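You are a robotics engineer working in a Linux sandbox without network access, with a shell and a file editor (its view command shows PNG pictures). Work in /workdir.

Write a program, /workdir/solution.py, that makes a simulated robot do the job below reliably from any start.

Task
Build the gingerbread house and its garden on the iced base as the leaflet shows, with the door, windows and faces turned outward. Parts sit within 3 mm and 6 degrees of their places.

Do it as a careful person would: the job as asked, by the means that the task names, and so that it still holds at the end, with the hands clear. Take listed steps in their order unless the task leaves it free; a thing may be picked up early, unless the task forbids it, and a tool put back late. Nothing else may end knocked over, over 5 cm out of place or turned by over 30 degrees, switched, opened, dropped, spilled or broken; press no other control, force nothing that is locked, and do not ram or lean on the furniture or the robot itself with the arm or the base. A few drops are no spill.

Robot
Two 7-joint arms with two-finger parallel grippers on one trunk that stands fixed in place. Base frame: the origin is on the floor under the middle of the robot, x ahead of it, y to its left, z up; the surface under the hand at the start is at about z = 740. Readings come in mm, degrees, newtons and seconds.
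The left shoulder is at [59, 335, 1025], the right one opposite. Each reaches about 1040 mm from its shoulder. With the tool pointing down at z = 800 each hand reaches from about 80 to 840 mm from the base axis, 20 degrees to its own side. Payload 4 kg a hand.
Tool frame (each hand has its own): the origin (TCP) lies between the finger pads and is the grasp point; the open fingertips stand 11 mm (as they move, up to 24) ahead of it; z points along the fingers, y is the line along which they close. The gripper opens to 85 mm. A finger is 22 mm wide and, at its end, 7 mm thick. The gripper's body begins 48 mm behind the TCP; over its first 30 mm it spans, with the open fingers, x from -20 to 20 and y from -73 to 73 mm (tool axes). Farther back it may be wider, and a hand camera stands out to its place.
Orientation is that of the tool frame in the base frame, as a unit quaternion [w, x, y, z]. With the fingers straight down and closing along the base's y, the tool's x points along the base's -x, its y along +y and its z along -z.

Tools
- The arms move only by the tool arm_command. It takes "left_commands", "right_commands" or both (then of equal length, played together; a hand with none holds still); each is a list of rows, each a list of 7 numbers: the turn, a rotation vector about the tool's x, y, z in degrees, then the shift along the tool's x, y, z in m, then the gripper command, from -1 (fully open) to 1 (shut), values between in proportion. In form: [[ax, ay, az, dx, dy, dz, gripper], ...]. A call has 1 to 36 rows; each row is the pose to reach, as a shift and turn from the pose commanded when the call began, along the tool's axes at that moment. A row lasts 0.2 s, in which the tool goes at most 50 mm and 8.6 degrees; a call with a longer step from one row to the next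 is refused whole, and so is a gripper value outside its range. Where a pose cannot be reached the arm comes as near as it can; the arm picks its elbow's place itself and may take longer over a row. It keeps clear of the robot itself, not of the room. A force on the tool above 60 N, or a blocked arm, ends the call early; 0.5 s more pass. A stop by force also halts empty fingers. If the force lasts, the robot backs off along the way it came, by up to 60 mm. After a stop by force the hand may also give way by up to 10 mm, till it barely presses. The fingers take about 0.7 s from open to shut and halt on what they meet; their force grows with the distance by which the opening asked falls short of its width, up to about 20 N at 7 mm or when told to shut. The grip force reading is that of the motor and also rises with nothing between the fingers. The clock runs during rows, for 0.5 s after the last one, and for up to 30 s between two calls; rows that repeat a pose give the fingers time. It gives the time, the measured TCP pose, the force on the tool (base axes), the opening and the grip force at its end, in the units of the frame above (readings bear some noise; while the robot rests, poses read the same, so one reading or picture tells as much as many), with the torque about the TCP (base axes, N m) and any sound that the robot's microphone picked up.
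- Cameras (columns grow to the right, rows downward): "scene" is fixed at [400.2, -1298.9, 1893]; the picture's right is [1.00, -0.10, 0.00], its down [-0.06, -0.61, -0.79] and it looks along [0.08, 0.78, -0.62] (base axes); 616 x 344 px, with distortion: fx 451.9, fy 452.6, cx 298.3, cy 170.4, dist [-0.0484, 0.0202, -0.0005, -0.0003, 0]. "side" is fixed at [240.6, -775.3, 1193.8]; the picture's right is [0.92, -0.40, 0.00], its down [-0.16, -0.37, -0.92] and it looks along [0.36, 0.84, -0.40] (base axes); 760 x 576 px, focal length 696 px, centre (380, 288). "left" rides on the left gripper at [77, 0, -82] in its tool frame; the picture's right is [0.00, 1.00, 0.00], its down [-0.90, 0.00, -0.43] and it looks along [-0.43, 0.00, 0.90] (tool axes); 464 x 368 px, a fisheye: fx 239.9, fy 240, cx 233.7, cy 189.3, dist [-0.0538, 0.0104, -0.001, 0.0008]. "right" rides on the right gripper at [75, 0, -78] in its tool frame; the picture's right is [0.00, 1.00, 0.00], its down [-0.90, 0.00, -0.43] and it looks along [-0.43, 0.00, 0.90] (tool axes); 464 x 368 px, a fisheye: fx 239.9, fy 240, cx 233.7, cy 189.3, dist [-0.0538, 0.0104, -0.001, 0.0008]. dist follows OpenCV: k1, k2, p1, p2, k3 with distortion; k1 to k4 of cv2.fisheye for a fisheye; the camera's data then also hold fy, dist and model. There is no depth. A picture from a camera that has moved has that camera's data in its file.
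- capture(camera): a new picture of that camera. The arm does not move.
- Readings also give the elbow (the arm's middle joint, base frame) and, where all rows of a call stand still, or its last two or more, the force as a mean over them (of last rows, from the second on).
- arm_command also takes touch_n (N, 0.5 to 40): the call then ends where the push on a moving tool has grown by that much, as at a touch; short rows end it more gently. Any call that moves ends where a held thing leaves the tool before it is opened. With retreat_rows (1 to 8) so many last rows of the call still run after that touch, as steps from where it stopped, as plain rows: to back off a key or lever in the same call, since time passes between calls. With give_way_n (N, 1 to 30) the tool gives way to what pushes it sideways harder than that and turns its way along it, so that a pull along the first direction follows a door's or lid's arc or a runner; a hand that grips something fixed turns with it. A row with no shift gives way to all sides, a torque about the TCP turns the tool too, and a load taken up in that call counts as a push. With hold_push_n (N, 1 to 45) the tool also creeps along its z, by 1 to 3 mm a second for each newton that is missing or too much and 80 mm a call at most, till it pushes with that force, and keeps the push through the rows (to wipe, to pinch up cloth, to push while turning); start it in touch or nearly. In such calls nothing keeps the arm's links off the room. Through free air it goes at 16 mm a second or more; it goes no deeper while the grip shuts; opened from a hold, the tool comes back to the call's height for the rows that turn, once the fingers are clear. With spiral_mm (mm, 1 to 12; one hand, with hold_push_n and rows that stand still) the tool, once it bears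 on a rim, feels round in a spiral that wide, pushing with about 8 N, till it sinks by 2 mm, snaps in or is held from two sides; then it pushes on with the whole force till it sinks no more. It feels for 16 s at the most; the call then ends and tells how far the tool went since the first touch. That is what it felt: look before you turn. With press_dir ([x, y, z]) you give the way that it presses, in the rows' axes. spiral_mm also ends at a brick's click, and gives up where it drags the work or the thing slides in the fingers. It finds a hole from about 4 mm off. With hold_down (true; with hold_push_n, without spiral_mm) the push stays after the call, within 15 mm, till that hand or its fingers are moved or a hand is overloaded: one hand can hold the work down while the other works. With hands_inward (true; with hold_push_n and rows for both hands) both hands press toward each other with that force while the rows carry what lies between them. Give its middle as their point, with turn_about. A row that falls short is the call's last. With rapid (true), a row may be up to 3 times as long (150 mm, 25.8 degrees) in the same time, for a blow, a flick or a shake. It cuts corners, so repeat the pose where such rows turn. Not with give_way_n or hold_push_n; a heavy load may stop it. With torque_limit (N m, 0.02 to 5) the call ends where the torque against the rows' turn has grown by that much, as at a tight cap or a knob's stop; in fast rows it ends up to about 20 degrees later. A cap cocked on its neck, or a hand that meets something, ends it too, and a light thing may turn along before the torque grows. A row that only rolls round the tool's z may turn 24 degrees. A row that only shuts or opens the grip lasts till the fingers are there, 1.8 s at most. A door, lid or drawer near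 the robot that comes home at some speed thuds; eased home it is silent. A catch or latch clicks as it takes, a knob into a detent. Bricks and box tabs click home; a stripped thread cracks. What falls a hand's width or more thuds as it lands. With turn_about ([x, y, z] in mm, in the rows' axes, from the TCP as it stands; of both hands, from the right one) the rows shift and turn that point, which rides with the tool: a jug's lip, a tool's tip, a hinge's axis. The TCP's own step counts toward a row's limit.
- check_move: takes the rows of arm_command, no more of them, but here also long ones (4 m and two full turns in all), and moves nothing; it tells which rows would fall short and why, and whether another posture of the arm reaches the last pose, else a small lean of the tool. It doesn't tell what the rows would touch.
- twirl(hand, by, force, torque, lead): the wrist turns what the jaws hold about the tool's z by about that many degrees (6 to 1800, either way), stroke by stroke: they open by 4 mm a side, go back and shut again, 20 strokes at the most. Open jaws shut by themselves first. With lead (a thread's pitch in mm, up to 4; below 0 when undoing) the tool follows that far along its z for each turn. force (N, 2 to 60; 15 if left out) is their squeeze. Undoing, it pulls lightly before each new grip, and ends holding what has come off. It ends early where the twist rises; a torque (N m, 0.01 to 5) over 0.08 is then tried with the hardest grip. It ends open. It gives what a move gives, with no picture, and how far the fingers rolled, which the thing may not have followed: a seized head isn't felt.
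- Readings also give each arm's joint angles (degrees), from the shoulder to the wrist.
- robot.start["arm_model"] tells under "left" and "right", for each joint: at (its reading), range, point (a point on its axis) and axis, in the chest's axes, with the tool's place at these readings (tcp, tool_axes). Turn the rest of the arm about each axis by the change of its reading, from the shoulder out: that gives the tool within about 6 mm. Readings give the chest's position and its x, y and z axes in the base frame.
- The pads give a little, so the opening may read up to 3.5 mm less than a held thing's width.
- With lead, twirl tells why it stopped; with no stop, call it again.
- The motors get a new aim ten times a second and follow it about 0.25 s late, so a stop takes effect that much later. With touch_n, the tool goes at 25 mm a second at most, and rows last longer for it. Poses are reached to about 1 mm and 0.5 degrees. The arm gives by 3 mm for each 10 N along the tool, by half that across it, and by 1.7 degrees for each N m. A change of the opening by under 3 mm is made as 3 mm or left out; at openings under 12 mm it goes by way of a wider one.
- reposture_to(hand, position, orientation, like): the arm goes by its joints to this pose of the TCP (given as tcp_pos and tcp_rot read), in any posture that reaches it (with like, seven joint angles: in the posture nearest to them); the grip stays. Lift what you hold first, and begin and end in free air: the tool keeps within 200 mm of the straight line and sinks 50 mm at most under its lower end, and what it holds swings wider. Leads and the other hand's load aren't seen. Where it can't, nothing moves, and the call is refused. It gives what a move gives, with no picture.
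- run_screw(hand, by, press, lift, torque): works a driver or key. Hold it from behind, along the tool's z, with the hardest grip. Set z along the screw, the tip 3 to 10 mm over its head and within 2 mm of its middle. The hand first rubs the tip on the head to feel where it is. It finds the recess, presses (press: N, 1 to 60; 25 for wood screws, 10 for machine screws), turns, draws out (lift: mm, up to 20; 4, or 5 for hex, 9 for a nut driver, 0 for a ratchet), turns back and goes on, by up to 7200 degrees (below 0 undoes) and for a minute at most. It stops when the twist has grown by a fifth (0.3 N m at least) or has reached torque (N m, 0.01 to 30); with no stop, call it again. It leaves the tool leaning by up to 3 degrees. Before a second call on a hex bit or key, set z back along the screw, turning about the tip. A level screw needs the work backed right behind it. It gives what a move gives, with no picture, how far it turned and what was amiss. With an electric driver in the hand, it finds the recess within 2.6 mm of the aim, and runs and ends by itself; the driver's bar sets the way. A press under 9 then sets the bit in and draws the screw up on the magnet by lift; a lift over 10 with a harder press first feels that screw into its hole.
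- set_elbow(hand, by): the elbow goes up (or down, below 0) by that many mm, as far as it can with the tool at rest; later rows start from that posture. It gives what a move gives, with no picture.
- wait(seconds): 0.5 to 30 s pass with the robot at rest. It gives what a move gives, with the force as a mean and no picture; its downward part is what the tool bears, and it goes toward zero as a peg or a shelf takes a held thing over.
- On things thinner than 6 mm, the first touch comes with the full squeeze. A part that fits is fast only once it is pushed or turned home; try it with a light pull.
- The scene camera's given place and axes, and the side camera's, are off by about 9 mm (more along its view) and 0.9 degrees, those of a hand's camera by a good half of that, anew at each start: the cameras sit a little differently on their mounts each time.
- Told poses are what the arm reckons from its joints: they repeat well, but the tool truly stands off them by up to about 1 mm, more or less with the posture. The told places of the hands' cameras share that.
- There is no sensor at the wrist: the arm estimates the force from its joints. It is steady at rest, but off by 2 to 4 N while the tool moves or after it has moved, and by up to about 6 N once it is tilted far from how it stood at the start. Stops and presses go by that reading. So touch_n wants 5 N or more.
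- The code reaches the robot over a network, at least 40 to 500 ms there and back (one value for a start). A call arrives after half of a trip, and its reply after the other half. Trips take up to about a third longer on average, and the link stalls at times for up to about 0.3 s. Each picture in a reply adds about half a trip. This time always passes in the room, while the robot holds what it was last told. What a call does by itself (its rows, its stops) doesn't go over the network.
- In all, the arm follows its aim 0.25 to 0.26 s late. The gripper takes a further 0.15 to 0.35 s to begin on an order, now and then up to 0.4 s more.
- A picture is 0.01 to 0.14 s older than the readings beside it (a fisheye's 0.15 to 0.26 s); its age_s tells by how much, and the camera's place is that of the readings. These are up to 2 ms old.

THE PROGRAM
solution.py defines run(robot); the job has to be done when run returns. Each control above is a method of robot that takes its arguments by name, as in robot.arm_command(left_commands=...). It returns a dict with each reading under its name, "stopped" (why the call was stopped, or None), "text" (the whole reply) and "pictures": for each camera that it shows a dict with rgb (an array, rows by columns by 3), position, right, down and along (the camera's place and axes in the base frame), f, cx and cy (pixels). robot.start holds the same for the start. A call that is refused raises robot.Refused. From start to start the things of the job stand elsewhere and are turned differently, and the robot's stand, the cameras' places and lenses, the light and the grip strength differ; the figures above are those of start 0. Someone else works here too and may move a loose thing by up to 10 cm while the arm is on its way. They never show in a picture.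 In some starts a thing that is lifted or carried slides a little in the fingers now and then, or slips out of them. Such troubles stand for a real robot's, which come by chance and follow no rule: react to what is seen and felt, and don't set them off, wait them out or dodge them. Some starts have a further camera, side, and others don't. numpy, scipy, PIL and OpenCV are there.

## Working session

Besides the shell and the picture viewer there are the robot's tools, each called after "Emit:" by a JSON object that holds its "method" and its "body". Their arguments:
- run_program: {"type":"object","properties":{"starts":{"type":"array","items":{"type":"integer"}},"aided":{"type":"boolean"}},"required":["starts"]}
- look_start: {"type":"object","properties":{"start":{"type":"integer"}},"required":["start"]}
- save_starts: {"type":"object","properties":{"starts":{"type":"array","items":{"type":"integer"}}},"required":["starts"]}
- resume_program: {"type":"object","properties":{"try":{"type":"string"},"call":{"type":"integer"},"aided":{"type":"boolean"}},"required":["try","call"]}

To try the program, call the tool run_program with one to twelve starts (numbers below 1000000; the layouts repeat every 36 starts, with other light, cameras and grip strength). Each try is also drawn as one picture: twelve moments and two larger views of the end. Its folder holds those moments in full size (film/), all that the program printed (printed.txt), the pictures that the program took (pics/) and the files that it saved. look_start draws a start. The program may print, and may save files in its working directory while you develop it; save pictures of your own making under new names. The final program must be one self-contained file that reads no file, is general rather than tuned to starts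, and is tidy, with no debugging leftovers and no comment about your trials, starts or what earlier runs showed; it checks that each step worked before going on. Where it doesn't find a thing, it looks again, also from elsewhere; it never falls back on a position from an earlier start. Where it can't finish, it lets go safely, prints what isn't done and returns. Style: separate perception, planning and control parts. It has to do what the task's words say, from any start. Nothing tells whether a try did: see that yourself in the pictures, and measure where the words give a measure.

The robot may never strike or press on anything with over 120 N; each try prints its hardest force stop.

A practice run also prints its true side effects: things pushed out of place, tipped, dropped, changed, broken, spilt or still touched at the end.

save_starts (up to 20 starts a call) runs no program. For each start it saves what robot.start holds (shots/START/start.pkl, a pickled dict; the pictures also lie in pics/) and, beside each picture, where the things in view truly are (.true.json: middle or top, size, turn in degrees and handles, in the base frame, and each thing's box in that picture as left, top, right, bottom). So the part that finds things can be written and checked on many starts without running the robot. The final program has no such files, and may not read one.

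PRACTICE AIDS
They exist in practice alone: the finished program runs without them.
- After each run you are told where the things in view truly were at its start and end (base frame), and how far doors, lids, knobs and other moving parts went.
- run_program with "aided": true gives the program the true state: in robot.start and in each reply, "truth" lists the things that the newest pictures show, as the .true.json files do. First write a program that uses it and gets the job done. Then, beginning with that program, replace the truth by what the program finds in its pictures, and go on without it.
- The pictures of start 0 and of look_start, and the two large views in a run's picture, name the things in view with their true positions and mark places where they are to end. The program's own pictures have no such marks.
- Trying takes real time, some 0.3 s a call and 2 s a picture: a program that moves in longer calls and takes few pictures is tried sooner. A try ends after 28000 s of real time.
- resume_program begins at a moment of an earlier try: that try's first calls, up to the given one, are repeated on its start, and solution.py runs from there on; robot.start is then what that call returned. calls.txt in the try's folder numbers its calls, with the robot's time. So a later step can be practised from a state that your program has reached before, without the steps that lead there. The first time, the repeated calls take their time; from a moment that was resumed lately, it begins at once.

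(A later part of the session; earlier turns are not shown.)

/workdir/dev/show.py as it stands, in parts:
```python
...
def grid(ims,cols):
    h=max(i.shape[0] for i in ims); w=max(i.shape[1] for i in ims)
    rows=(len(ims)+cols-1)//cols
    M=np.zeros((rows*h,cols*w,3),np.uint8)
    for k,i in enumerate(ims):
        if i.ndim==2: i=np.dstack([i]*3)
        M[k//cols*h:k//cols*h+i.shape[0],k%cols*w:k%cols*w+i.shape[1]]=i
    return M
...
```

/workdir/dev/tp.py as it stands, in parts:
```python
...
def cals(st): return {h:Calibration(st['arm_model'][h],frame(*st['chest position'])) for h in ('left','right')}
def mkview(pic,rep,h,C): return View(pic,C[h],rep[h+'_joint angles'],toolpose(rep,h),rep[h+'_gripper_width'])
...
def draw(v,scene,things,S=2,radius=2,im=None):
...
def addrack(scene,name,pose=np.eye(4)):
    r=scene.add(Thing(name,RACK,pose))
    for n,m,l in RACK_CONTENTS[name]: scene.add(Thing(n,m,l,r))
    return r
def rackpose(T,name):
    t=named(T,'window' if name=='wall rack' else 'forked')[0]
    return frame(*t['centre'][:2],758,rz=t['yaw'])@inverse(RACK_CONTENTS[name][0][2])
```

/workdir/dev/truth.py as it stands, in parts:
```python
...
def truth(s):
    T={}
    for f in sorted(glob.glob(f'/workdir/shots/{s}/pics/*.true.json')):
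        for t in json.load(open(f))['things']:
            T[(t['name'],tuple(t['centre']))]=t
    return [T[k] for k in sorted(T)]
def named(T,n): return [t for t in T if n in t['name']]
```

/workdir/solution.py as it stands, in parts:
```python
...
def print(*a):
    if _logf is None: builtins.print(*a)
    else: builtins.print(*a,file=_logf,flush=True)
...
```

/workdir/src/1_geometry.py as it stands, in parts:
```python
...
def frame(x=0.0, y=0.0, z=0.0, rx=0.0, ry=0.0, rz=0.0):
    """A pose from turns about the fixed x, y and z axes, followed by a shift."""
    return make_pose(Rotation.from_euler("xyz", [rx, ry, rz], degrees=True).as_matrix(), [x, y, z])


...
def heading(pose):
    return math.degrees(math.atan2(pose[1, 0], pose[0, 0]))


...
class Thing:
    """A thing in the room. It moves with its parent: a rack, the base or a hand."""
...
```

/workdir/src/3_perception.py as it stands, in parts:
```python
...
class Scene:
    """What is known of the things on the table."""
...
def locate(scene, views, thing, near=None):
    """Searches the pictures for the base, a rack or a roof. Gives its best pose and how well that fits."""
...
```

```bash
cd /workdir && cat dev/tp.py dev/build.py dev/lib0.py dev/truth.py dev/show.py
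```

```text
import sol, pickle, time, json
from sol import *
from dev.show import grid, sv, up
from dev.truth import truth, named
np.set_printoptions(precision=2,suppress=True,linewidth=170)
def toolpose(rep,h):
    q=rep[h+'_tcp_rot']; return make_pose(Rotation.from_quat([*q[1:],q[0]]).as_matrix(),rep[h+'_tcp_pos'])
def cals(st): return {h:Calibration(st['arm_model'][h],frame(*st['chest position'])) for h in ('left','right')}
def mkview(pic,rep,h,C): return View(pic,C[h],rep[h+'_joint angles'],toolpose(rep,h),rep[h+'_gripper_width'])
PAL={BROWN:(150,80,20),TAN:(230,200,100),GREY:(120,120,120),WHITE:(255,255,255),RED:(255,0,0),GREEN:(0,200,0),DARK:(0,0,60)}
def labim(v):
    o=np.zeros(v.rgb.shape,np.uint8)
    for k,c in PAL.items(): o[v.labels==k]=c
    return o
def draw(v,scene,things,S=2,radius=2,im=None):
    im=up(v.rgb.astype(np.uint8),S) if im is None else im
    f=sum((t.model.features.moved(t.pose) for t in things),Features())
    f=v.visible(f,list(dict.fromkeys(list(scene)+list(things))))
    if len(f):
        ok,off,_=v.match(f,radius); uv=(v.project(f.vectors[:,0])+.5)*S-.5
        for p,o,d in zip(uv,ok,off):
            cv2.circle(im,tuple(int(x) for x in np.round(p*16)),14,(0,255,0) if o and abs(d)<1.2 else (255,255,0) if o else (0,80,255),-1,cv2.LINE_AA,4)
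    return im
def addrack(scene,name,pose=np.eye(4)):
    r=scene.add(Thing(name,RACK,pose))
    for n,m,l in RACK_CONTENTS[name]: scene.add(Thing(n,m,l,r))
    return r
def rackpose(T,name):
    t=named(T,'window' if name=='wall rack' else 'forked')[0]
    return frame(*t['centre'][:2],758,rz=t['yaw'])@inverse(RACK_CONTENTS[name][0][2])
import glob,sys
src=''.join(open(f).read() for f in sorted(glob.glob('/workdir/src/[0-9]*.py')))
open('/workdir/sol.py','w').write(src)
if len(sys.argv)>1:
    open('/workdir/solution.py','w').write(src+''.join('\n\n'+open(f).read() for f in sys.argv[1:] if f!='final'))
import math, pickle, time
import numpy as np, cv2
from scipy.spatial.transform import Rotation as Rot

def unit(v):
    v=np.asarray(v,float); return v/np.linalg.norm(v)
def q2R(q): return Rot.from_quat([q[1],q[2],q[3],q[0]]).as_matrix()
def R2q(R):
    x,y,z,w=Rot.from_matrix(R).as_quat(); return [w,x,y,z]
def Rz(d): return Rot.from_euler('z',d,degrees=True).as_matrix()
def Ry(d): return Rot.from_euler('y',d,degrees=True).as_matrix()
def Rx(d): return Rot.from_euler('x',d,degrees=True).as_matrix()
DOWN=np.diag([-1.,1,-1])
CAMP=np.array([76.,0,-80]); CAMR=np.array([[0,1,0],[-0.9025,0,-0.4308],[-0.4308,0,0.9025]]).T
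def rays(c,uv):
    uv=np.asarray(uv,float).reshape(-1,1,2)
    K=np.array([[c['f'],0,c['cx']],[0,c.get('fy',c['f']),c['cy']],[0,0,1]])
    if c.get('model')=='fisheye': n=cv2.fisheye.undistortPoints(uv,K,np.array(c['dist'],float))
    else: n=cv2.undistortPoints(uv,K,np.array(c.get('dist',[0]*5),float))
    n=n.reshape(-1,2)
    d=n[:,:1]*np.array(c['right'])+n[:,1:]*np.array(c['down'])+np.array(c['along'])
    return d/np.linalg.norm(d,axis=1,keepdims=True)
def hit(c,uv,z):
    d=rays(c,uv); p=np.array(c['position'])
    return p+d*((z-p[2])/d[:,2])[:,None]
def proj(c,P):
    P=np.asarray(P,float); sh=P.shape[:-1]
    Q=(P.reshape(-1,3)-np.array(c['position']))@np.array([c['right'],c['down'],c['along']]).T
    if c.get('model')=='fisheye':
        r=np.hypot(Q[:,0],Q[:,1])+1e-9; th=np.arctan2(r,Q[:,2]); k=c['dist']; t2=th*th
        s=th*(1+t2*(k[0]+t2*(k[1]+t2*(k[2]+t2*k[3]))))/r
        x,y=Q[:,0]*s,Q[:,1]*s
    else:
        x,y=Q[:,0]/Q[:,2],Q[:,1]/Q[:,2]
        if 'dist' in c:
            k=c['dist']; r2=x*x+y*y; g=1+k[0]*r2+k[1]*r2*r2
            x,y=x*g+2*k[2]*x*y+k[3]*(r2+2*x*x), y*g+k[2]*(r2+2*y*y)+2*k[3]*x*y
    return np.stack([c['f']*x+c['cx'],c.get('fy',c['f'])*y+c['cy']],-1).reshape(sh+(2,))
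def ortho(c,o,ex,ey,xr,yr,res,interp=cv2.INTER_CUBIC):
    xs=np.arange(xr[0],xr[1],res); ys=np.arange(yr[1],yr[0],-res)
    P=np.asarray(o,float)+xs[None,:,None]*np.asarray(ex,float)+ys[:,None,None]*np.asarray(ey,float)
    uv=proj(c,P).astype(np.float32)
    return cv2.remap(c['rgb'],uv[...,0],uv[...,1],interp)

LAST={}
class Arm:
    def __init__(s,robot,hand):
        s.r=robot; s.h=hand; s.g=-1; s.take(robot.start)
    def take(s,rep):
        LAST.update(rep); s.rep=rep; s.p=np.array(rep[s.h+'_tcp_pos'],float); s.R=q2R(rep[s.h+'_tcp_rot'])
    def rows(s,p,R,step=45,g=None):
        g=s.g if g is None else g
        d=s.R.T@(np.asarray(p)-s.p); w=Rot.from_matrix(s.R.T@R).as_rotvec(degrees=True)
        n=max(1,int(math.ceil(max(np.linalg.norm(d)/step,np.linalg.norm(w)/8))))
        return [[*map(float,w*k/n),*map(float,d*k/n/1000),g] for k in range(1,n+1)]
    def go(s,p,R=None,step=45,g=None,**kw):
        R=s.R if R is None else R
        if g is not None: s.g=g
        rows=s.rows(p,R,step)
        rep=s.r.arm_command(**{s.h+'_commands':rows[:36]},**kw); s.take(rep)
        if len(rows)>36 and not rep['stopped']: return s.go(p,R,step,**kw)
        print(s.h,'go',np.round(p,1),'err',np.round(s.p-p,2),round(float(np.degrees(Rot.from_matrix(s.R.T@R).magnitude())),2),rep['stopped'],'t',rep['time_s'],list(rep['pictures']))
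        return rep
    def look(s,eye,target,down,name=None):
        a=unit(np.asarray(target,float)-eye); d=np.asarray(down,float); d=unit(d-a*(d@a)); r=np.cross(d,a)
        R=np.array([r,d,a]).T@CAMR.T
        s.go(np.asarray(eye)-R@CAMP,R)
        return s.shot(name)
    def shot(s,name=None):
        rep=s.r.capture(camera=s.h); c=rep['pictures'][s.h]
        if name:
            pickle.dump((c,{k:v for k,v in LAST.items() if k!='pictures'}),open(name+'.pkl','wb'))
        return c

SH={'left':np.array([59,335,1025.]),'right':np.array([59,-335,1025.])}
def forearm(hand,p,z,swivel=20):
    w=p-309.5*z-SH[hand]; d=np.linalg.norm(w); u=w/d; d=min(d,733)
    a=(421**2-314.5**2+d*d)/(2*d); r=math.sqrt(max(421**2-a*a,0))
    side=unit(np.cross([0,0,1.],u)); upv=np.cross(u,side)
    s=math.radians(swivel)*(1 if hand=='left' else -1)
    return unit(u*(d-a)-r*(upv*math.cos(s)+side*math.sin(s)))
def twist(hand,p,R):
    a=-unit(np.cross(forearm(hand,p,R[:,2]),R[:,2]))
    return math.degrees(math.atan2(np.cross(a,R[:,1])@R[:,2],a@R[:,1]))
def from_twist(hand,p,z,t):
    a=-unit(np.cross(forearm(hand,p,z),z)); t=math.radians(t)
    y=a*math.cos(t)+np.cross(z,a)*math.sin(t)
    return np.array([np.cross(y,z),y,z]).T
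def swivel_of(rep,h):
    p=np.array(rep[h+'_tcp_pos']); z=q2R(rep[h+'_tcp_rot'])[:,2]
    w=p-309.5*z-SH[h]; u=unit(w); side=unit(np.cross([0,0,1.],u)); upv=np.cross(u,side); e=np.array(rep[h+'_elbow'])-SH[h]
    return math.degrees(math.atan2(e@side,e@upv))*(1 if h=='left' else -1), np.linalg.norm(w)
def _travel(s,p,R,step=45,**kw):
    p=np.asarray(p,float)
    j7=s.rep[s.h+'_joint angles'][6]*(1 if s.h=='left' else -1)
    t0=twist(s.h,s.p,s.R); t0+=360*round((j7-t0)/360); t1=twist(s.h,p,R)
    n=max(1,int(np.linalg.norm(p-s.p)/step)+1)
    while True:
        P=[(s.p+(p-s.p)*k/n,) for k in range(n+1)]
        P=[(q[0],from_twist(s.h,q[0],unit(s.R[:,2]+(R[:,2]-s.R[:,2])*k/n),t0+(t1-t0)*k/n)) for k,q in enumerate(P)]
        if max(Rot.from_matrix(a[1].T@b[1]).magnitude() for a,b in zip(P,P[1:]))<math.radians(7.5): break
        n+=1
    P=P[1:]
    while P:
        rows=[[*map(float,Rot.from_matrix(s.R.T@b).as_rotvec(degrees=True)),*map(float,s.R.T@(a-s.p)/1000),s.g] for a,b in P[:20]]
        P=P[20:]
        if not P: rows+=[rows[-1]]*1
        s.take(s.r.arm_command(**{s.h+'_commands':rows},**kw))
        if s.rep['stopped']: break
    s.report('travel',p,R); return s.rep
def _report(s,w,p,R):
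    sw,d=swivel_of(s.rep,s.h)
    print(s.h,w,np.round(p,1),'err',np.round(s.p-p,1),round(float(np.degrees(Rot.from_matrix(s.R.T@R).magnitude())),2),s.rep['stopped'],'t',s.rep['time_s'],'tw %.0f sw %.0f d %.0f'%(twist(s.h,s.p,s.R),sw,d),np.round(s.rep[s.h+'_joint angles']).astype(int),'F',s.rep[s.h+'_ft_force'],'w',s.rep[s.h+'_gripper_width'])
def _go(s,p,R=None,step=45,g=None,hold=1,**kw):
    R=s.R if R is None else R; p=np.asarray(p,float)
    if g is not None: s.g=g
    rows=s.rows(p,R,step)[:35]; rows+=[rows[-1]]*hold
    s.take(s.r.arm_command(**{s.h+'_commands':rows},**kw)); s.report('go',p,R); return s.rep
def _grip(s,w):
    s.g=1 if w<=0 else max(-1,1-2*w/85)
    s.take(s.r.arm_command(**{s.h+'_commands':[[0,0,0,0,0,0,s.g]]*2})); print(s.h,'grip',w,s.rep[s.h+'_gripper_width'],s.rep[s.h+'_finger_force'],s.rep['time_s'])
def _look(s,eye,target,down,name=None):
    a=unit(np.asarray(target,float)-eye); d=np.asarray(down,float); d=unit(d-a*(d@a)); r=np.cross(d,a)
    R=np.array([r,d,a]).T@CAMR.T
    s.travel(np.asarray(eye)-R@CAMP,R)
    return s.shot(name)
Arm.travel=_travel; Arm.report=_report; Arm.go=_go; Arm.grip=_grip; Arm.look=_look

_logf=open('log.txt','a') if __name__!='dev.lib0' and __name__!='lib0' else None
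import builtins
def print(*a):
    if _logf is None: builtins.print(*a)
    else: builtins.print(*a,file=_logf,flush=True)
import json,glob,pickle
import numpy as np
def truth(s):
    T={}
    for f in sorted(glob.glob(f'/workdir/shots/{s}/pics/*.true.json')):
        for t in json.load(open(f))['things']:
            T[(t['name'],tuple(t['centre']))]=t
    return [T[k] for k in sorted(T)]
def named(T,n): return [t for t in T if n in t['name']]
import sys; sys.path.insert(0,'dev')
from lib0 import *
def ld(run,n): return pickle.load(open(f'runs/{run}/{n}.pkl','rb'))[0]
def grid(ims,cols):
    h=max(i.shape[0] for i in ims); w=max(i.shape[1] for i in ims)
    rows=(len(ims)+cols-1)//cols
    M=np.zeros((rows*h,cols*w,3),np.uint8)
    for k,i in enumerate(ims):
        if i.ndim==2: i=np.dstack([i]*3)
        M[k//cols*h:k//cols*h+i.shape[0],k%cols*w:k%cols*w+i.shape[1]]=i
    return M
def sv(n,im): cv2.imwrite('v/'+n+'.png',np.ascontiguousarray(im[...,::-1] if im.ndim==3 else im))
def up(im,s): return cv2.resize(im,None,fx=s,fy=s,interpolation=cv2.INTER_CUBIC)
def gridlines(im,xr,yr,res,step=10,lab=20):
    im=np.ascontiguousarray(im.copy()); o=im.copy()
    for x in np.arange(math.ceil(xr[0]/step)*step,xr[1],step):
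        u=int(round((x-xr[0])/res)); cv2.line(o,(u,0),(u,im.shape[0]),(0,255,255),1)
    for y in np.arange(math.ceil(yr[0]/step)*step,yr[1],step):
        v=int(round((yr[1]-y)/res)); cv2.line(o,(0,v),(im.shape[1],v),(0,255,255),1)
    im=cv2.addWeighted(im,0.75,o,0.25,0)
    for x in np.arange(math.ceil(xr[0]/lab)*lab,xr[1],lab):
        cv2.putText(im,str(int(x)),(int((x-xr[0])/res)-8,10),0,0.38,(255,255,0),1)
    for y in np.arange(math.ceil(yr[0]/lab)*lab,yr[1],lab):
        cv2.putText(im,str(int(y)),(0,int((yr[1]-y)/res)+4),0,0.38,(255,255,0),1)
    return im
```

```bash
cd /workdir && cat solution.py | tail -40; cat dev/ba2.py; ls runs runs/006_start3 runs/007_start3 runs/011_start3 runs/013_start3; ls shots/3 shots/3/pics; python -c "
from dev.truth import *
for t in truth(3): print(t)
"
```

```text
    s.g=1 if w<=0 else max(-1,1-2*w/85)
    s.take(s.r.arm_command(**{s.h+'_commands':[[0,0,0,0,0,0,s.g]]*2})); print(s.h,'grip',w,s.rep[s.h+'_gripper_width'],s.rep[s.h+'_finger_force'],s.rep['time_s'])
def _look(s,eye,target,down,name=None):
    a=unit(np.asarray(target,float)-eye); d=np.asarray(down,float); d=unit(d-a*(d@a)); r=np.cross(d,a)
    R=np.array([r,d,a]).T@CAMR.T
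    s.travel(np.asarray(eye)-R@CAMP,R)
    return s.shot(name)
Arm.travel=_travel; Arm.report=_report; Arm.go=_go; Arm.grip=_grip; Arm.look=_look

_logf=open('log.txt','a') if __name__!='dev.lib0' and __name__!='lib0' else None
import builtins
def print(*a):
    if _logf is None: builtins.print(*a)
    else: builtins.print(*a,file=_logf,flush=True)
def tr(robot,*names):
    rep=robot.capture(camera='scene'); o=[]
    for t in rep['truth']:
        if any(n in t['name'] for n in names): print('   T',t['name'],t['centre'],t['yaw'],t['tilt'],t['foot_top_z']); o.append(t)
    return o
def push(robot,A,p,yaw,w,ds,names=()):
    R=Rz(yaw)@DOWN; tip=24 if w<30 else 13
    A.g=1-2*w/85; d=Rz(yaw)[:,0]
    A.travel([p[0],p[1],744+tip+100],R); A.go([p[0],p[1],744+tip],R,step=30)
    for k in ds: A.go(A.p+k*d,R,step=5,touch_n=18); print('crash' in A.rep['text'])
    A.go(A.p-8*d*np.sign(ds[0])); A.go(A.p+[0,0,100]); tr(robot,*names)
def run(robot):
    L=Arm(robot,'left'); Rr=Arm(robot,'right')
    push(robot,L,[568,358],2,85,[10,10],('gable',))
    L.travel([450,350,1050],DOWN)
    push(robot,Rr,[498+128*math.cos(math.radians(79)),71+128*math.sin(math.radians(79))],79,85,[-15,-55],('base',))
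    Rr.g=1-2*34/85
    Rr.travel([371,-225,870],Rz(10)@DOWN)
    for w in (19,17.5,16,0):
        t=[t for t in tr(robot,'roof') if t['centre'][1]<0][0]; p=np.array([*t['centre'][:2],0]); R=Rz(t['yaw'])@DOWN
        Rr.go(p+[0,0,800],R); Rr.go(p+[0,0,772],R,step=15); Rr.grip(w); print(Rr.rep['text'][:200])
        if w==19: Rr.shot('knob0')
        Rr.go(p+[0,0,860],Rz(t['yaw'])@Ry(30)@DOWN); tr(robot,'roof')
        if w==17.5: Rr.shot('knob1')
        Rr.go(p+[0,0,800],R); Rr.go(p+[0,0,772],R,step=15); Rr.grip(34); print('crash' in Rr.rep['text'])
    Rr.go(p+[0,0,850],R)
from dev.ba import *
np.set_printoptions(precision=2,suppress=True,linewidth=150)
model=pickle.load(open('shots/3/start.pkl','rb'))['arm_model']
def axes(h,q):
    m=model[h]; R=np.eye(3); t=np.array([0,0,1024.8]); A=[];P=[]
    for a,p,q0,qi in zip(m['axis'],m['point'],m['at'],q):
        a=unit(a); p=np.array(p); A.append(R@a); P.append(R@p+t)
        Q=Rot.from_rotvec(a*np.radians(qi-q0)).as_matrix(); t=t+R@(p-Q@p); R=R@Q
    return np.array(A),np.array(P),R@np.array(m['tcp'])+t,R@np.array(m['tool_axes']).T
def bend(c,A,P,dq):
    c=dict(c); w=np.radians(dq)[:,None]*A; p=np.array(c['position'])
    c['position']=p+np.cross(w,p-P).sum(0); Q=Rot.from_rotvec(w.sum(0)).as_matrix()
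    for k in ('right','down','along'): c[k]=Q@c[k]
    return c
if __name__=='__main__':
    r='007_start3'; V=[]
    import re
    ln=open(f'runs/{r}/printed.txt').read().split('\n'); J=[np.array(re.search(r'd \d+ \[(.*?)\]',a).group(1).split(),float) for a,b in zip(ln,ln[1:]) if 'settle' in b]
    for h,n in enumerate(['left','right']):
        for k in range(9):
            c,rep=pickle.load(open(f'runs/{r}/{n}{k}.pkl','rb')); A,P,p,R=axes(n,J[9*h+k]); V.append((h,c,A,P))
    x=pickle.load(open('dev/cal3.pkl','rb')); x=np.r_[x,np.zeros(14)]
    R,p=pose(x[12:18]); M=[measure(fix(c,x[6*h:6*h+6]),R,p,x[18:54].reshape(-1,4),2.5) for h,c,A,P in V]
    def cam(x,v): h,c,A,P=v; return fix(bend(c,A,P,x[54+7*h:61+7*h]),x[6*h:6*h+6])
    def res(x,each=False):
        R,p=pose(x[12:18]); P=pts(x[18:54].reshape(-1,4))@R.T+p
        o=[((proj(cam(x,v),P[ok])-q[ok])*n[ok]).sum(1) for v,(ok,q,n) in zip(V,M)]
        if each: return o
        return np.concatenate(o+[x[:12]*np.tile([.02]*3+[.2]*3,2),(x[18:54]-SL.ravel())*0.02,x[54:]*3])
    x=least_squares(res,x,loss='soft_l1',f_scale=.5,x_scale='jac',max_nfev=30).x
    print([round(float(np.sqrt(np.mean(o**2))),2) for o in res(x,True)])
    print(x[:18].reshape(3,6)); print(x[18:54].reshape(-1,4)); print(x[54:].reshape(2,7))
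    P=pts(x[18:54].reshape(-1,4))
    for v,(ok,q,n) in zip(V,M):
        cc=cam(x,v)
        def f(y):
            R,p=pose(y); return ((proj(cc,P[ok]@R.T+p)-q[ok])*n[ok]).sum(1)
        s=least_squares(f,x[12:18],loss='soft_l1',f_scale=.3); print(v[0],s.x-x[12:18],np.std(s.fun).round(3))
runs:
002_start1
004_start0
005_start0
006_start3
007_start3
008_start3
009_start12
009_start15
009_start2
009_start3
010_start15
010_start2
011_start3
012_start3
013_start3

runs/006_start3:
base0.pkl
base1.pkl
base2.pkl
base3.pkl
base4.pkl
calls.txt
film
film.png
gard0.pkl
gard1.pkl
gard2.pkl
gard3.pkl
pics
printed.txt
roof0.pkl
roof1.pkl
solution.py
wall0.pkl
wall1.pkl
wall2.pkl

runs/007_start3:
calls.txt
film
film.png
gripX.pkl
gripY.pkl
gripY2.pkl
gripY2_L.pkl
gripY3.pkl
left0.pkl
left1.pkl
left2.pkl
left3.pkl
left4.pkl
left5.pkl
left6.pkl
left7.pkl
left8.pkl
left_w0.pkl
left_w20.pkl
left_w45.pkl
pics
printed.txt
right0.pkl
right1.pkl
right2.pkl
right3.pkl
right4.pkl
right5.pkl
right6.pkl
right7.pkl
right8.pkl
right_w0.pkl
right_w20.pkl
right_w45.pkl
solution.py

runs/011_start3:
calls.txt
cane_0.pkl
cane_grasp.pkl
cane_hover.pkl
cane_own.pkl
door_0.pkl
door_1.pkl
door_grasp.pkl
door_hover.pkl
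door_own.pkl
fence_0.pkl
fence_grasp.pkl
fence_hover.pkl
fence_own.pkl
film
film.png
fork_0.pkl
fork_1.pkl
fork_grasp.pkl
fork_hover.pkl
fork_own.pkl
log.txt
man_0.pkl
man_1.pkl
man_grasp.pkl
man_hover.pkl
man_own.pkl
pics
point_0.pkl
point_1.pkl
point_grasp.pkl
point_hover.pkl
point_own.pkl
printed.txt
snow_0.pkl
snow_grasp.pkl
snow_hover.pkl
snow_own.pkl
solution.py
wall_0.pkl
wall_1.pkl
wall_grasp.pkl
wall_hover.pkl
wall_own.pkl

runs/013_start3:
calls.txt
film
film.png
knob0.pkl
knob1.pkl
log.txt
pics
printed.txt
solution.py
shots/3:
pics
start.pkl

shots/3/pics:
000_left.json
000_left.png
000_left.true.json
000_right.json
000_right.png
000_right.true.json
000_scene.json
000_scene.png
000_scene.true.json
000_side.json
000_side.png
000_side.true.json
{'name': 'candy cane', 'centre': [673.0, -360.0, 784.0], 'size': [30.0, 8.0, 77.0], 'yaw': -86.0, 'tilt': 4, 'foot_top_z': [744.0, 823.0], 'box': [458, 239, 466, 269]}
{'name': 'candy cane', 'centre': [713.0, -356.0, 784.0], 'size': [30.0, 8.0, 77.0], 'yaw': -86.0, 'tilt': 4, 'foot_top_z': [744.0, 823.0], 'box': [441, 238, 449, 268]}
{'name': 'forked tree cookie', 'centre': [747.0, -217.0, 790.0], 'size': [66.0, 7.0, 88.0], 'yaw': -86.0, 'tilt': 0, 'foot_top_z': [746.0, 834.0], 'box': [389, 242, 406, 283]}
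{'name': 'gingerbread door gable', 'centre': [705.0, 377.0, 813.0], 'size': [132.0, 7.0, 134.0], 'yaw': -88.0, 'tilt': 0, 'foot_top_z': [746.0, 880.0], 'box': [169, 300, 238, 401]}
{'name': 'gingerbread fence', 'centre': [618.0, -227.0, 770.0], 'size': [68.0, 7.0, 47.0], 'yaw': -86.0, 'tilt': 0, 'foot_top_z': [746.0, 793.0], 'box': [449, 267, 465, 292]}
{'name': 'gingerbread fence', 'centre': [626.0, -331.0, 770.0], 'size': [68.0, 7.0, 47.0], 'yaw': -86.0, 'tilt': 0, 'foot_top_z': [746.0, 793.0], 'box': [469, 256, 483, 279]}
{'name': 'gingerbread man', 'centre': [681.0, -204.0, 787.0], 'size': [50.0, 7.0, 81.0], 'yaw': -86.0, 'tilt': 0, 'foot_top_z': [746.0, 827.0], 'box': [417, 251, 430, 288]}
{'name': 'gingerbread roof', 'centre': [371.0, -225.0, 753.0], 'size': [104.0, 160.0, 26.0], 'yaw': 10.0, 'tilt': 0, 'foot_top_z': [740.0, 766.0], 'handles': [[371.0, -225.0, 756.0]], 'box': [542, 298, 614, 334]}
{'name': 'gingerbread roof', 'centre': [421.0, 347.0, 753.0], 'size': [104.0, 160.0, 26.0], 'yaw': 5.0, 'tilt': 0, 'foot_top_z': [740.0, 766.0], 'handles': [[421.0, 347.0, 756.0]], 'box': [325, 399, 456, 473]}
{'name': 'gingerbread wall', 'centre': [609.0, 374.0, 783.0], 'size': [136.0, 7.0, 74.0], 'yaw': -88.0, 'tilt': 0, 'foot_top_z': [746.0, 820.0], 'box': [224, 339, 294, 418]}
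{'name': 'gingerbread wall', 'centre': [657.0, 376.0, 783.0], 'size': [136.0, 7.0, 74.0], 'yaw': -88.0, 'tilt': 0, 'foot_top_z': [746.0, 820.0], 'box': [195, 333, 265, 410]}
{'name': 'gingerbread window gable', 'centre': [753.0, 379.0, 813.0], 'size': [132.0, 7.0, 134.0], 'yaw': -88.0, 'tilt': 0, 'foot_top_z': [746.0, 880.0], 'box': [142, 295, 208, 394]}
{'name': 'iced gingerbread base', 'centre': [498.0, 71.0, 748.0], 'size': [300.0, 220.0, 16.0], 'yaw': 169.0, 'tilt': 0, 'foot_top_z': [740.0, 756.0], 'box': [327, 310, 558, 402]}
{'name': 'peppermint stick', 'centre': [751.0, 87.0, 745.0], 'size': [10.0, 150.0, 10.0], 'yaw': -163.0, 'tilt': 0, 'foot_top_z': [740.0, 750.0], 'box': [291, 312, 323, 345]}
{'name': 'pointed tree cookie', 'centre': [756.0, -321.0, 794.0], 'size': [66.0, 7.0, 96.0], 'yaw': -86.0, 'tilt': 0, 'foot_top_z': [746.0, 842.0], 'box': [411, 229, 424, 271]}
{'name': 'snowman cookie', 'centre': [687.0, -279.0, 781.0], 'size': [40.0, 7.0, 71.0], 'yaw': -86.0, 'tilt': 0, 'foot_top_z': [746.0, 817.0], 'box': [433, 248, 443, 278]}
```

View /workdir/start0/pics/000_side.png

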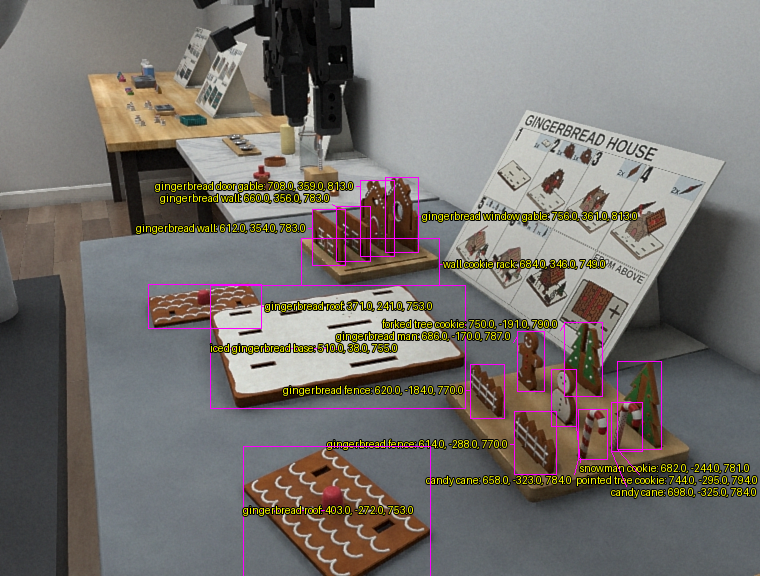

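```bash
cd /workdir && cat > dev/lay.py <<'E'
from dev.tp import *
for s in range(36):
    T=truth(s)
    b=named(T,'base')[0]; st=named(T,'stick'); ro=named(T,'roof')
    wr=rackpose(T,'wall rack'); gr=rackpose(T,'garden rack')
    f=lambda p:'(%4d,%4d,%4d)'%(p[0,3],p[1,3],heading(p))
    print('%2d'%s,'B(%3d,%4d,%3d y%4d t%d)'%(*b['centre'],b['yaw'],b['tilt']),'W',f(wr),'G',f(gr),'R',' '.join('(%d,%d,%d)'%(*r['centre'][:2],r['yaw']) for r in ro),'S',' '.join('(%d,%d,%d y%d t%d)'%(*r['centre'],r['yaw'],r['tilt']) for r in st))
E
python dev/build.py; python -m dev.lay; python -c "
import pickle
st=pickle.load(open('shots/3/start.pkl','rb'))
print(st.keys()); print(st['arm_model']['left']); print({k:(v if k!='rgb' else v.shape) for k,v in st['pictures']['left'].items()}); print(st['text'][:1500])"
```

```text
 0 B(510,  38,755 y 178 t4) W ( 684, 342, -87) G ( 682,-239, -93) R (371,241,89) (403,-272,-164) S 
 1 B(532, -42,748 y  15 t0) W ( 697, 226, -89) G ( 671,-324, -83) R (386,-393,86) (424,220,-11) S (826,267,745 y23 t0)
 2 B(534,  51,748 y  10 t0) W ( 686, 418, -95) G ( 686,-206, -92) R (402,323,-174) (424,-207,-61) S (615,66,761 y-3 t0)
 3 B(498,  71,748 y 169 t0) W ( 681, 361, -88) G ( 685,-273, -86) R (371,-225,10) (421,347,5) S (751,87,745 y-163 t0)
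 4 B(507,  30,754 y-178 t3) W ( 730, 318, -86) G ( 716,-226, -75) R (485,-286,146) (498,423,-111) S (481,163,745 y153 t3)
 5 B(569,  -1,748 y   4 t0) W ( 706, 369, -97) G ( 730,-292, -95) R (479,-266,50) (483,346,95) S (586,150,745 y108 t27)
 6 B(646,  99,748 y -91 t0) W ( 729, 396, -85) G ( 734,-245, -91) R (433,339,79) (531,-201,-155) S (596,185,761 y141 t0)
 7 B(456, -13,748 y  27 t0) W ( 687, 287, -92) G ( 722,-348, -97) R (349,263,97) (384,-318,6) S (442,-16,761 y40 t0)
 8 B(562,  20,748 y  -3 t0) W ( 697, 327, -89) G ( 685,-267, -85) R (423,-347,33) (490,406,16) S (486,177,754 y-152 t37)
 9 B(489,  54,748 y 161 t0) W ( 691, 363, -87) G ( 714,-294, -77) R (409,-210,112) (453,357,12) S (603,45,761 y-175 t9)
10 B(525, 106,748 y  -6 t0) W ( 678, 396, -82) G ( 663,-194,-107) R (403,416,125) (426,-222,155) S (634,258,745 y-64 t29)
11 B(625, -12,748 y -87 t0) W ( 773, 320, -88) G ( 705,-330,-109) R (449,-334,-170) (467,309,-41) S (567,110,761 y-104 t0)
12 B(554,  72,756 y -99 t3) W ( 669, 367, -92) G ( 688,-244, -83) R (417,-205,-88) (434,357,-101) S 
13 B(523,  41,748 y 179 t0) W ( 697, 327, -89) G ( 701,-295, -87) R (362,385,114) (477,-164,95) S (521,230,745 y162 t0)
14 B(448,  12,748 y  98 t0) W ( 732, 318, -91) G ( 730,-358, -83) R (467,296,167) (492,-266,-22) S (625,54,745 y138 t0)
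15 B(533,  75,748 y   4 t0) W ( 674, 356, -89) G ( 697,-255, -89) R (473,-226,126) (493,337,176) S (559,114,761 y-56 t9)
16 B(553,  46,748 y  19 t0) W ( 700, 363, -89) G ( 691,-307, -91) R (459,-308,136) (479,351,41) S (740,28,757 y-118 t89)
17 B(455,  25,755 y 167 t4) W ( 692, 371, -88) G ( 718,-296, -74) R (402,-226,-80) (482,385,-121) S 
18 B(620,  22,748 y -95 t0) W ( 733, 300, -95) G ( 726,-270, -98) R (446,-252,99) (459,333,-122) S (612,183,762 y120 t10)
19 B(441,  45,748 y  16 t0) W ( 638, 377, -92) G ( 736,-288, -93) R (394,332,-93) (426,-252,-133) S (637,177,745 y-113 t0)
20 B(469,  29,755 y-176 t2) W ( 697, 277, -89) G ( 697,-305, -89) R (411,217,90) (478,-287,-68) S (541,-44,745 y-178 t1)
21 B(499,  -2,748 y   6 t0) W ( 717, 324, -92) G ( 736,-281, -87) R (481,213,74) (486,-284,-103) S (744,95,745 y180 t0)
22 B(482, -42,748 y-179 t0) W ( 690, 283, -91) G ( 702,-330, -85) R (471,322,-42) (490,-308,76) S (514,123,745 y-54 t153)
23 B(692, 139,748 y -92 t0) W ( 726, 422, -98) G ( 738,-176, -94) R (412,-158,-18) (512,403,-142) S (615,107,761 y5 t0)
24 B(479,  15,748 y-160 t0) W ( 717, 370, -84) G ( 662,-307, -80) R (335,-248,-53) (460,295,74) S (550,79,761 y-116 t0)
25 B(546, 195,748 y   1 t0) W ( 730, 462, -94) G ( 739,-171, -87) R (425,-127,152) (518,462,-163) S (495,237,761 y-91 t0)
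26 B(537,  58,748 y 160 t0) W ( 693, 318, -91) G ( 679,-293, -89) R (370,-239,-168) (437,413,118) S (717,144,745 y-171 t9)
27 B(575,  85,748 y-166 t0) W ( 747, 377, -89) G ( 700,-242, -61) R (471,-182,-7) (557,478,-159) S (597,155,761 y-66 t9)
28 B(613, -79,748 y   5 t0) W ( 728, 194, -93) G ( 747,-355, -89) R (478,190,147) (545,-411,-26) S (709,-203,745 y-89 t171)
29 B(563,  38,748 y -20 t0) W ( 649, 347, -75) G ( 667,-294, -70) R (421,-257,-46) (457,434,3) S (528,98,761 y-85 t9)
30 B(593,  35,748 y   4 t0) W ( 676, 380, -93) G ( 740,-233, -92) R (390,278,173) (456,-235,-118) S (528,216,745 y-165 t9)
31 B(571,  -6,748 y 151 t0) W ( 724, 315, -91) G ( 724,-341, -95) R (425,283,-146) (458,-308,101) S (535,33,761 y71 t9)
32 B(567,  43,748 y -11 t0) W ( 716, 367, -98) G ( 705,-299, -80) R (412,379,59) (417,-178,-86) S (597,127,761 y6 t0)
33 B(552,  47,748 y-176 t0) W ( 701, 366, -86) G ( 684,-260, -92) R (410,-190,-149) (493,372,17) S (561,22,761 y80 t9)
34 B(450,  48,748 y  13 t0) W ( 672, 328,-105) G ( 709,-292, -94) R (408,343,-120) (483,-253,66) S (614,-46,745 y132 t0)
35 B(536,  31,748 y 176 t0) W ( 674, 316, -82) G ( 725,-295, -85) R (432,273,157) (536,-307,-12) S (633,49,761 y106 t9)
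dict_keys(['stopped', 'text', 'time_s', 'left_tcp_pos', 'left_tcp_rot', 'left_ft_force', 'left_ft_torque', 'left_gripper_width', 'left_finger_force', 'left_joint angles', 'left_elbow', 'right_tcp_pos', 'right_tcp_rot', 'right_ft_force', 'right_ft_torque', 'right_gripper_width', 'right_finger_force', 'right_joint angles', 'right_elbow', 'chest position', 'chest axes', 'pictures', 'arm_model'])
{'at': [7.34, 22.83, -33.14, 83.38, 12.55, 77.47, 138.85], 'range': [[-175.0, 175.0], [-126.0, 126.0], [-175.0, 175.0], [2.0, 145.0], [-175.0, 175.0], [-117.0, 117.0], [-175.0, 175.0]], 'point': [[60.0, 330.0, -128.4], [60.7, 335.3, 0.0], [142.5, 331.2, 193.9], [219.6, 315.9, 389.1], [369.0, 177.2, 345.4], [446.7, 109.0, 322.4], [446.7, 108.8, 155.0]], 'axis': [[0.0, 0.0, -1.0], [0.1277, 0.9918, 0.0], [0.3849, -0.0496, 0.9216], [0.6067, 0.7661, -0.2122], [0.7353, -0.6423, -0.2165], [0.6579, 0.7531, -0.0001], [0.0003, -0.0003, -1.0]], 'slides': [False, False, False, False, False, False, False], 'tcp': [446.7, 108.8, 12.9], 'tool_axes': [[-1.0, -0.0002, -0.0003], [-0.0002, 1.0, -0.0003], [0.0003, -0.0003, -1.0]]}
{'position': array([ 369.9,  110.1, 1118.4]), 'right': array([ 5.0e-04,  1.0e+00, -1.8e-03]), 'down': array([9.026e-01, 4.000e-04, 4.305e-01]), 'along': array([ 0.4305, -0.0018, -0.9026]), 'f': 239.9, 'cx': 233.7, 'cy': 189.3, 'fy': 240.0, 'dist': array([-0.0538,  0.0104, -0.001 ,  0.0008]), 'model': 'fisheye', 'age_s': 0.166, 'rgb': (368, 464, 3)}
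time_s: 0.0
left_tcp_pos: [446.5, 108.9, 1037.6]
left_tcp_rot: [0.0, 0.0, 1.0, 0.0]
left_ft_force: [0.0, 0.0, 0.0]
left_ft_torque: [0.0, 0.0, 0.0]
left_gripper_width: 85.2
left_finger_force: 0.0
left_joint angles: [7.3, 22.8, -33.1, 83.4, 12.5, 77.5, 138.9]
left_elbow: [219.1, 316.0, 1413.9]
right_tcp_pos: [414.8, -197.4, 1074.3]
right_tcp_rot: [0.0, -0.002, 1.0, 0.0]
right_ft_force: [0.0, 0.0, 0.0]
right_ft_torque: [0.0, 0.0, 0.0]
right_gripper_width: 85.2
right_finger_force: 0.1
right_joint angles: [-29.5, 22.3, -71.1, 89.3, 21.2, 83.7, 137.5]
right_elbow: [188.9, -414.0, 1416.0]
chest position: [-0.1, -0.1, 1024.8]
chest axes: [[1.0, 0.0004, 0.0], [-0.0004, 1.0, 0.0], [0.0, 0.0, 1.0]]
```

```bash
cd /workdir && cat > dev/t1.py <<'E'
from dev.tp import *
import sys
ims=[]
for s in map(int,sys.argv[1:]):
    st=pickle.load(open(f'shots/{s}/start.pkl','rb')); T=truth(s); C=cals(st)
    V=[mkview(st['pictures'][h],st,h,C) for h in ('left','right')]
    sc=Scene(); t0=time.time(); out=[]
    for name in ('base','wall rack','garden rack','first roof','second roof'):
        if 'rack' in name: th=addrack(sc,name,frame(5000,0,0)); tr=[rackpose(T,name)]
        elif name=='base': th=sc.add(Thing(name,BASE,frame(5000,0,0))); b=named(T,'base')[0]; tr=[frame(*b['centre'][:2],b['centre'][2]+8,rz=b['yaw'])]
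        else: th=sc.add(Thing(name,ROOF,frame(5000,0,0))); tr=[frame(*b['centre'][:2],740,rz=b['yaw']) for b in named(T,'roof')]
        p,score=locate(sc,V,th); th.put(p,None)
        e=min((gap(p,t) for t in tr))
        out.append('%s %.2f e%.0f/%.0f'%(name,score,*e))
    print(s,' | '.join(out),'%.1fs'%(time.time()-t0))
    ims+=[draw(v,sc,list(sc),S=1) for v in V]
sv('a',grid(ims[:12],4))
E
rm -f v/a.png; python -m dev.t1 0 1 2 3 4 5
```

```text
0 base 0.62 e6/4 | wall rack 0.76 e26/2 | garden rack 0.57 e22/0 | first roof 0.87 e6/0 | second roof 0.85 e19/0 5.2s
1 base 0.68 e8/0 | wall rack 0.76 e12/2 | garden rack 0.67 e2/0 | first roof 0.95 e7/1 | second roof 0.92 e6/1 4.9s
2 base 0.58 e3/0 | wall rack 0.72 e10/1 | garden rack 0.58 e5/0 | first roof 0.86 e4/0 | second roof 0.78 e11/1 6.1s
3 base 0.59 e9/0 | wall rack 0.77 e10/2 | garden rack 0.57 e9/1 | first roof 0.89 e3/1 | second roof 0.76 e10/1 5.0s
4 base 0.57 e1/3 | wall rack 0.77 e15/1 | garden rack 0.61 e3/0 | first roof 0.94 e13/1 | second roof 0.88 e4/1 5.4s
5 base 0.65 e11/1 | wall rack 0.76 e8/1 | garden rack 0.57 e16/1 | first roof 0.88 e14/1 | second roof 0.87 e368/59 5.3s
```

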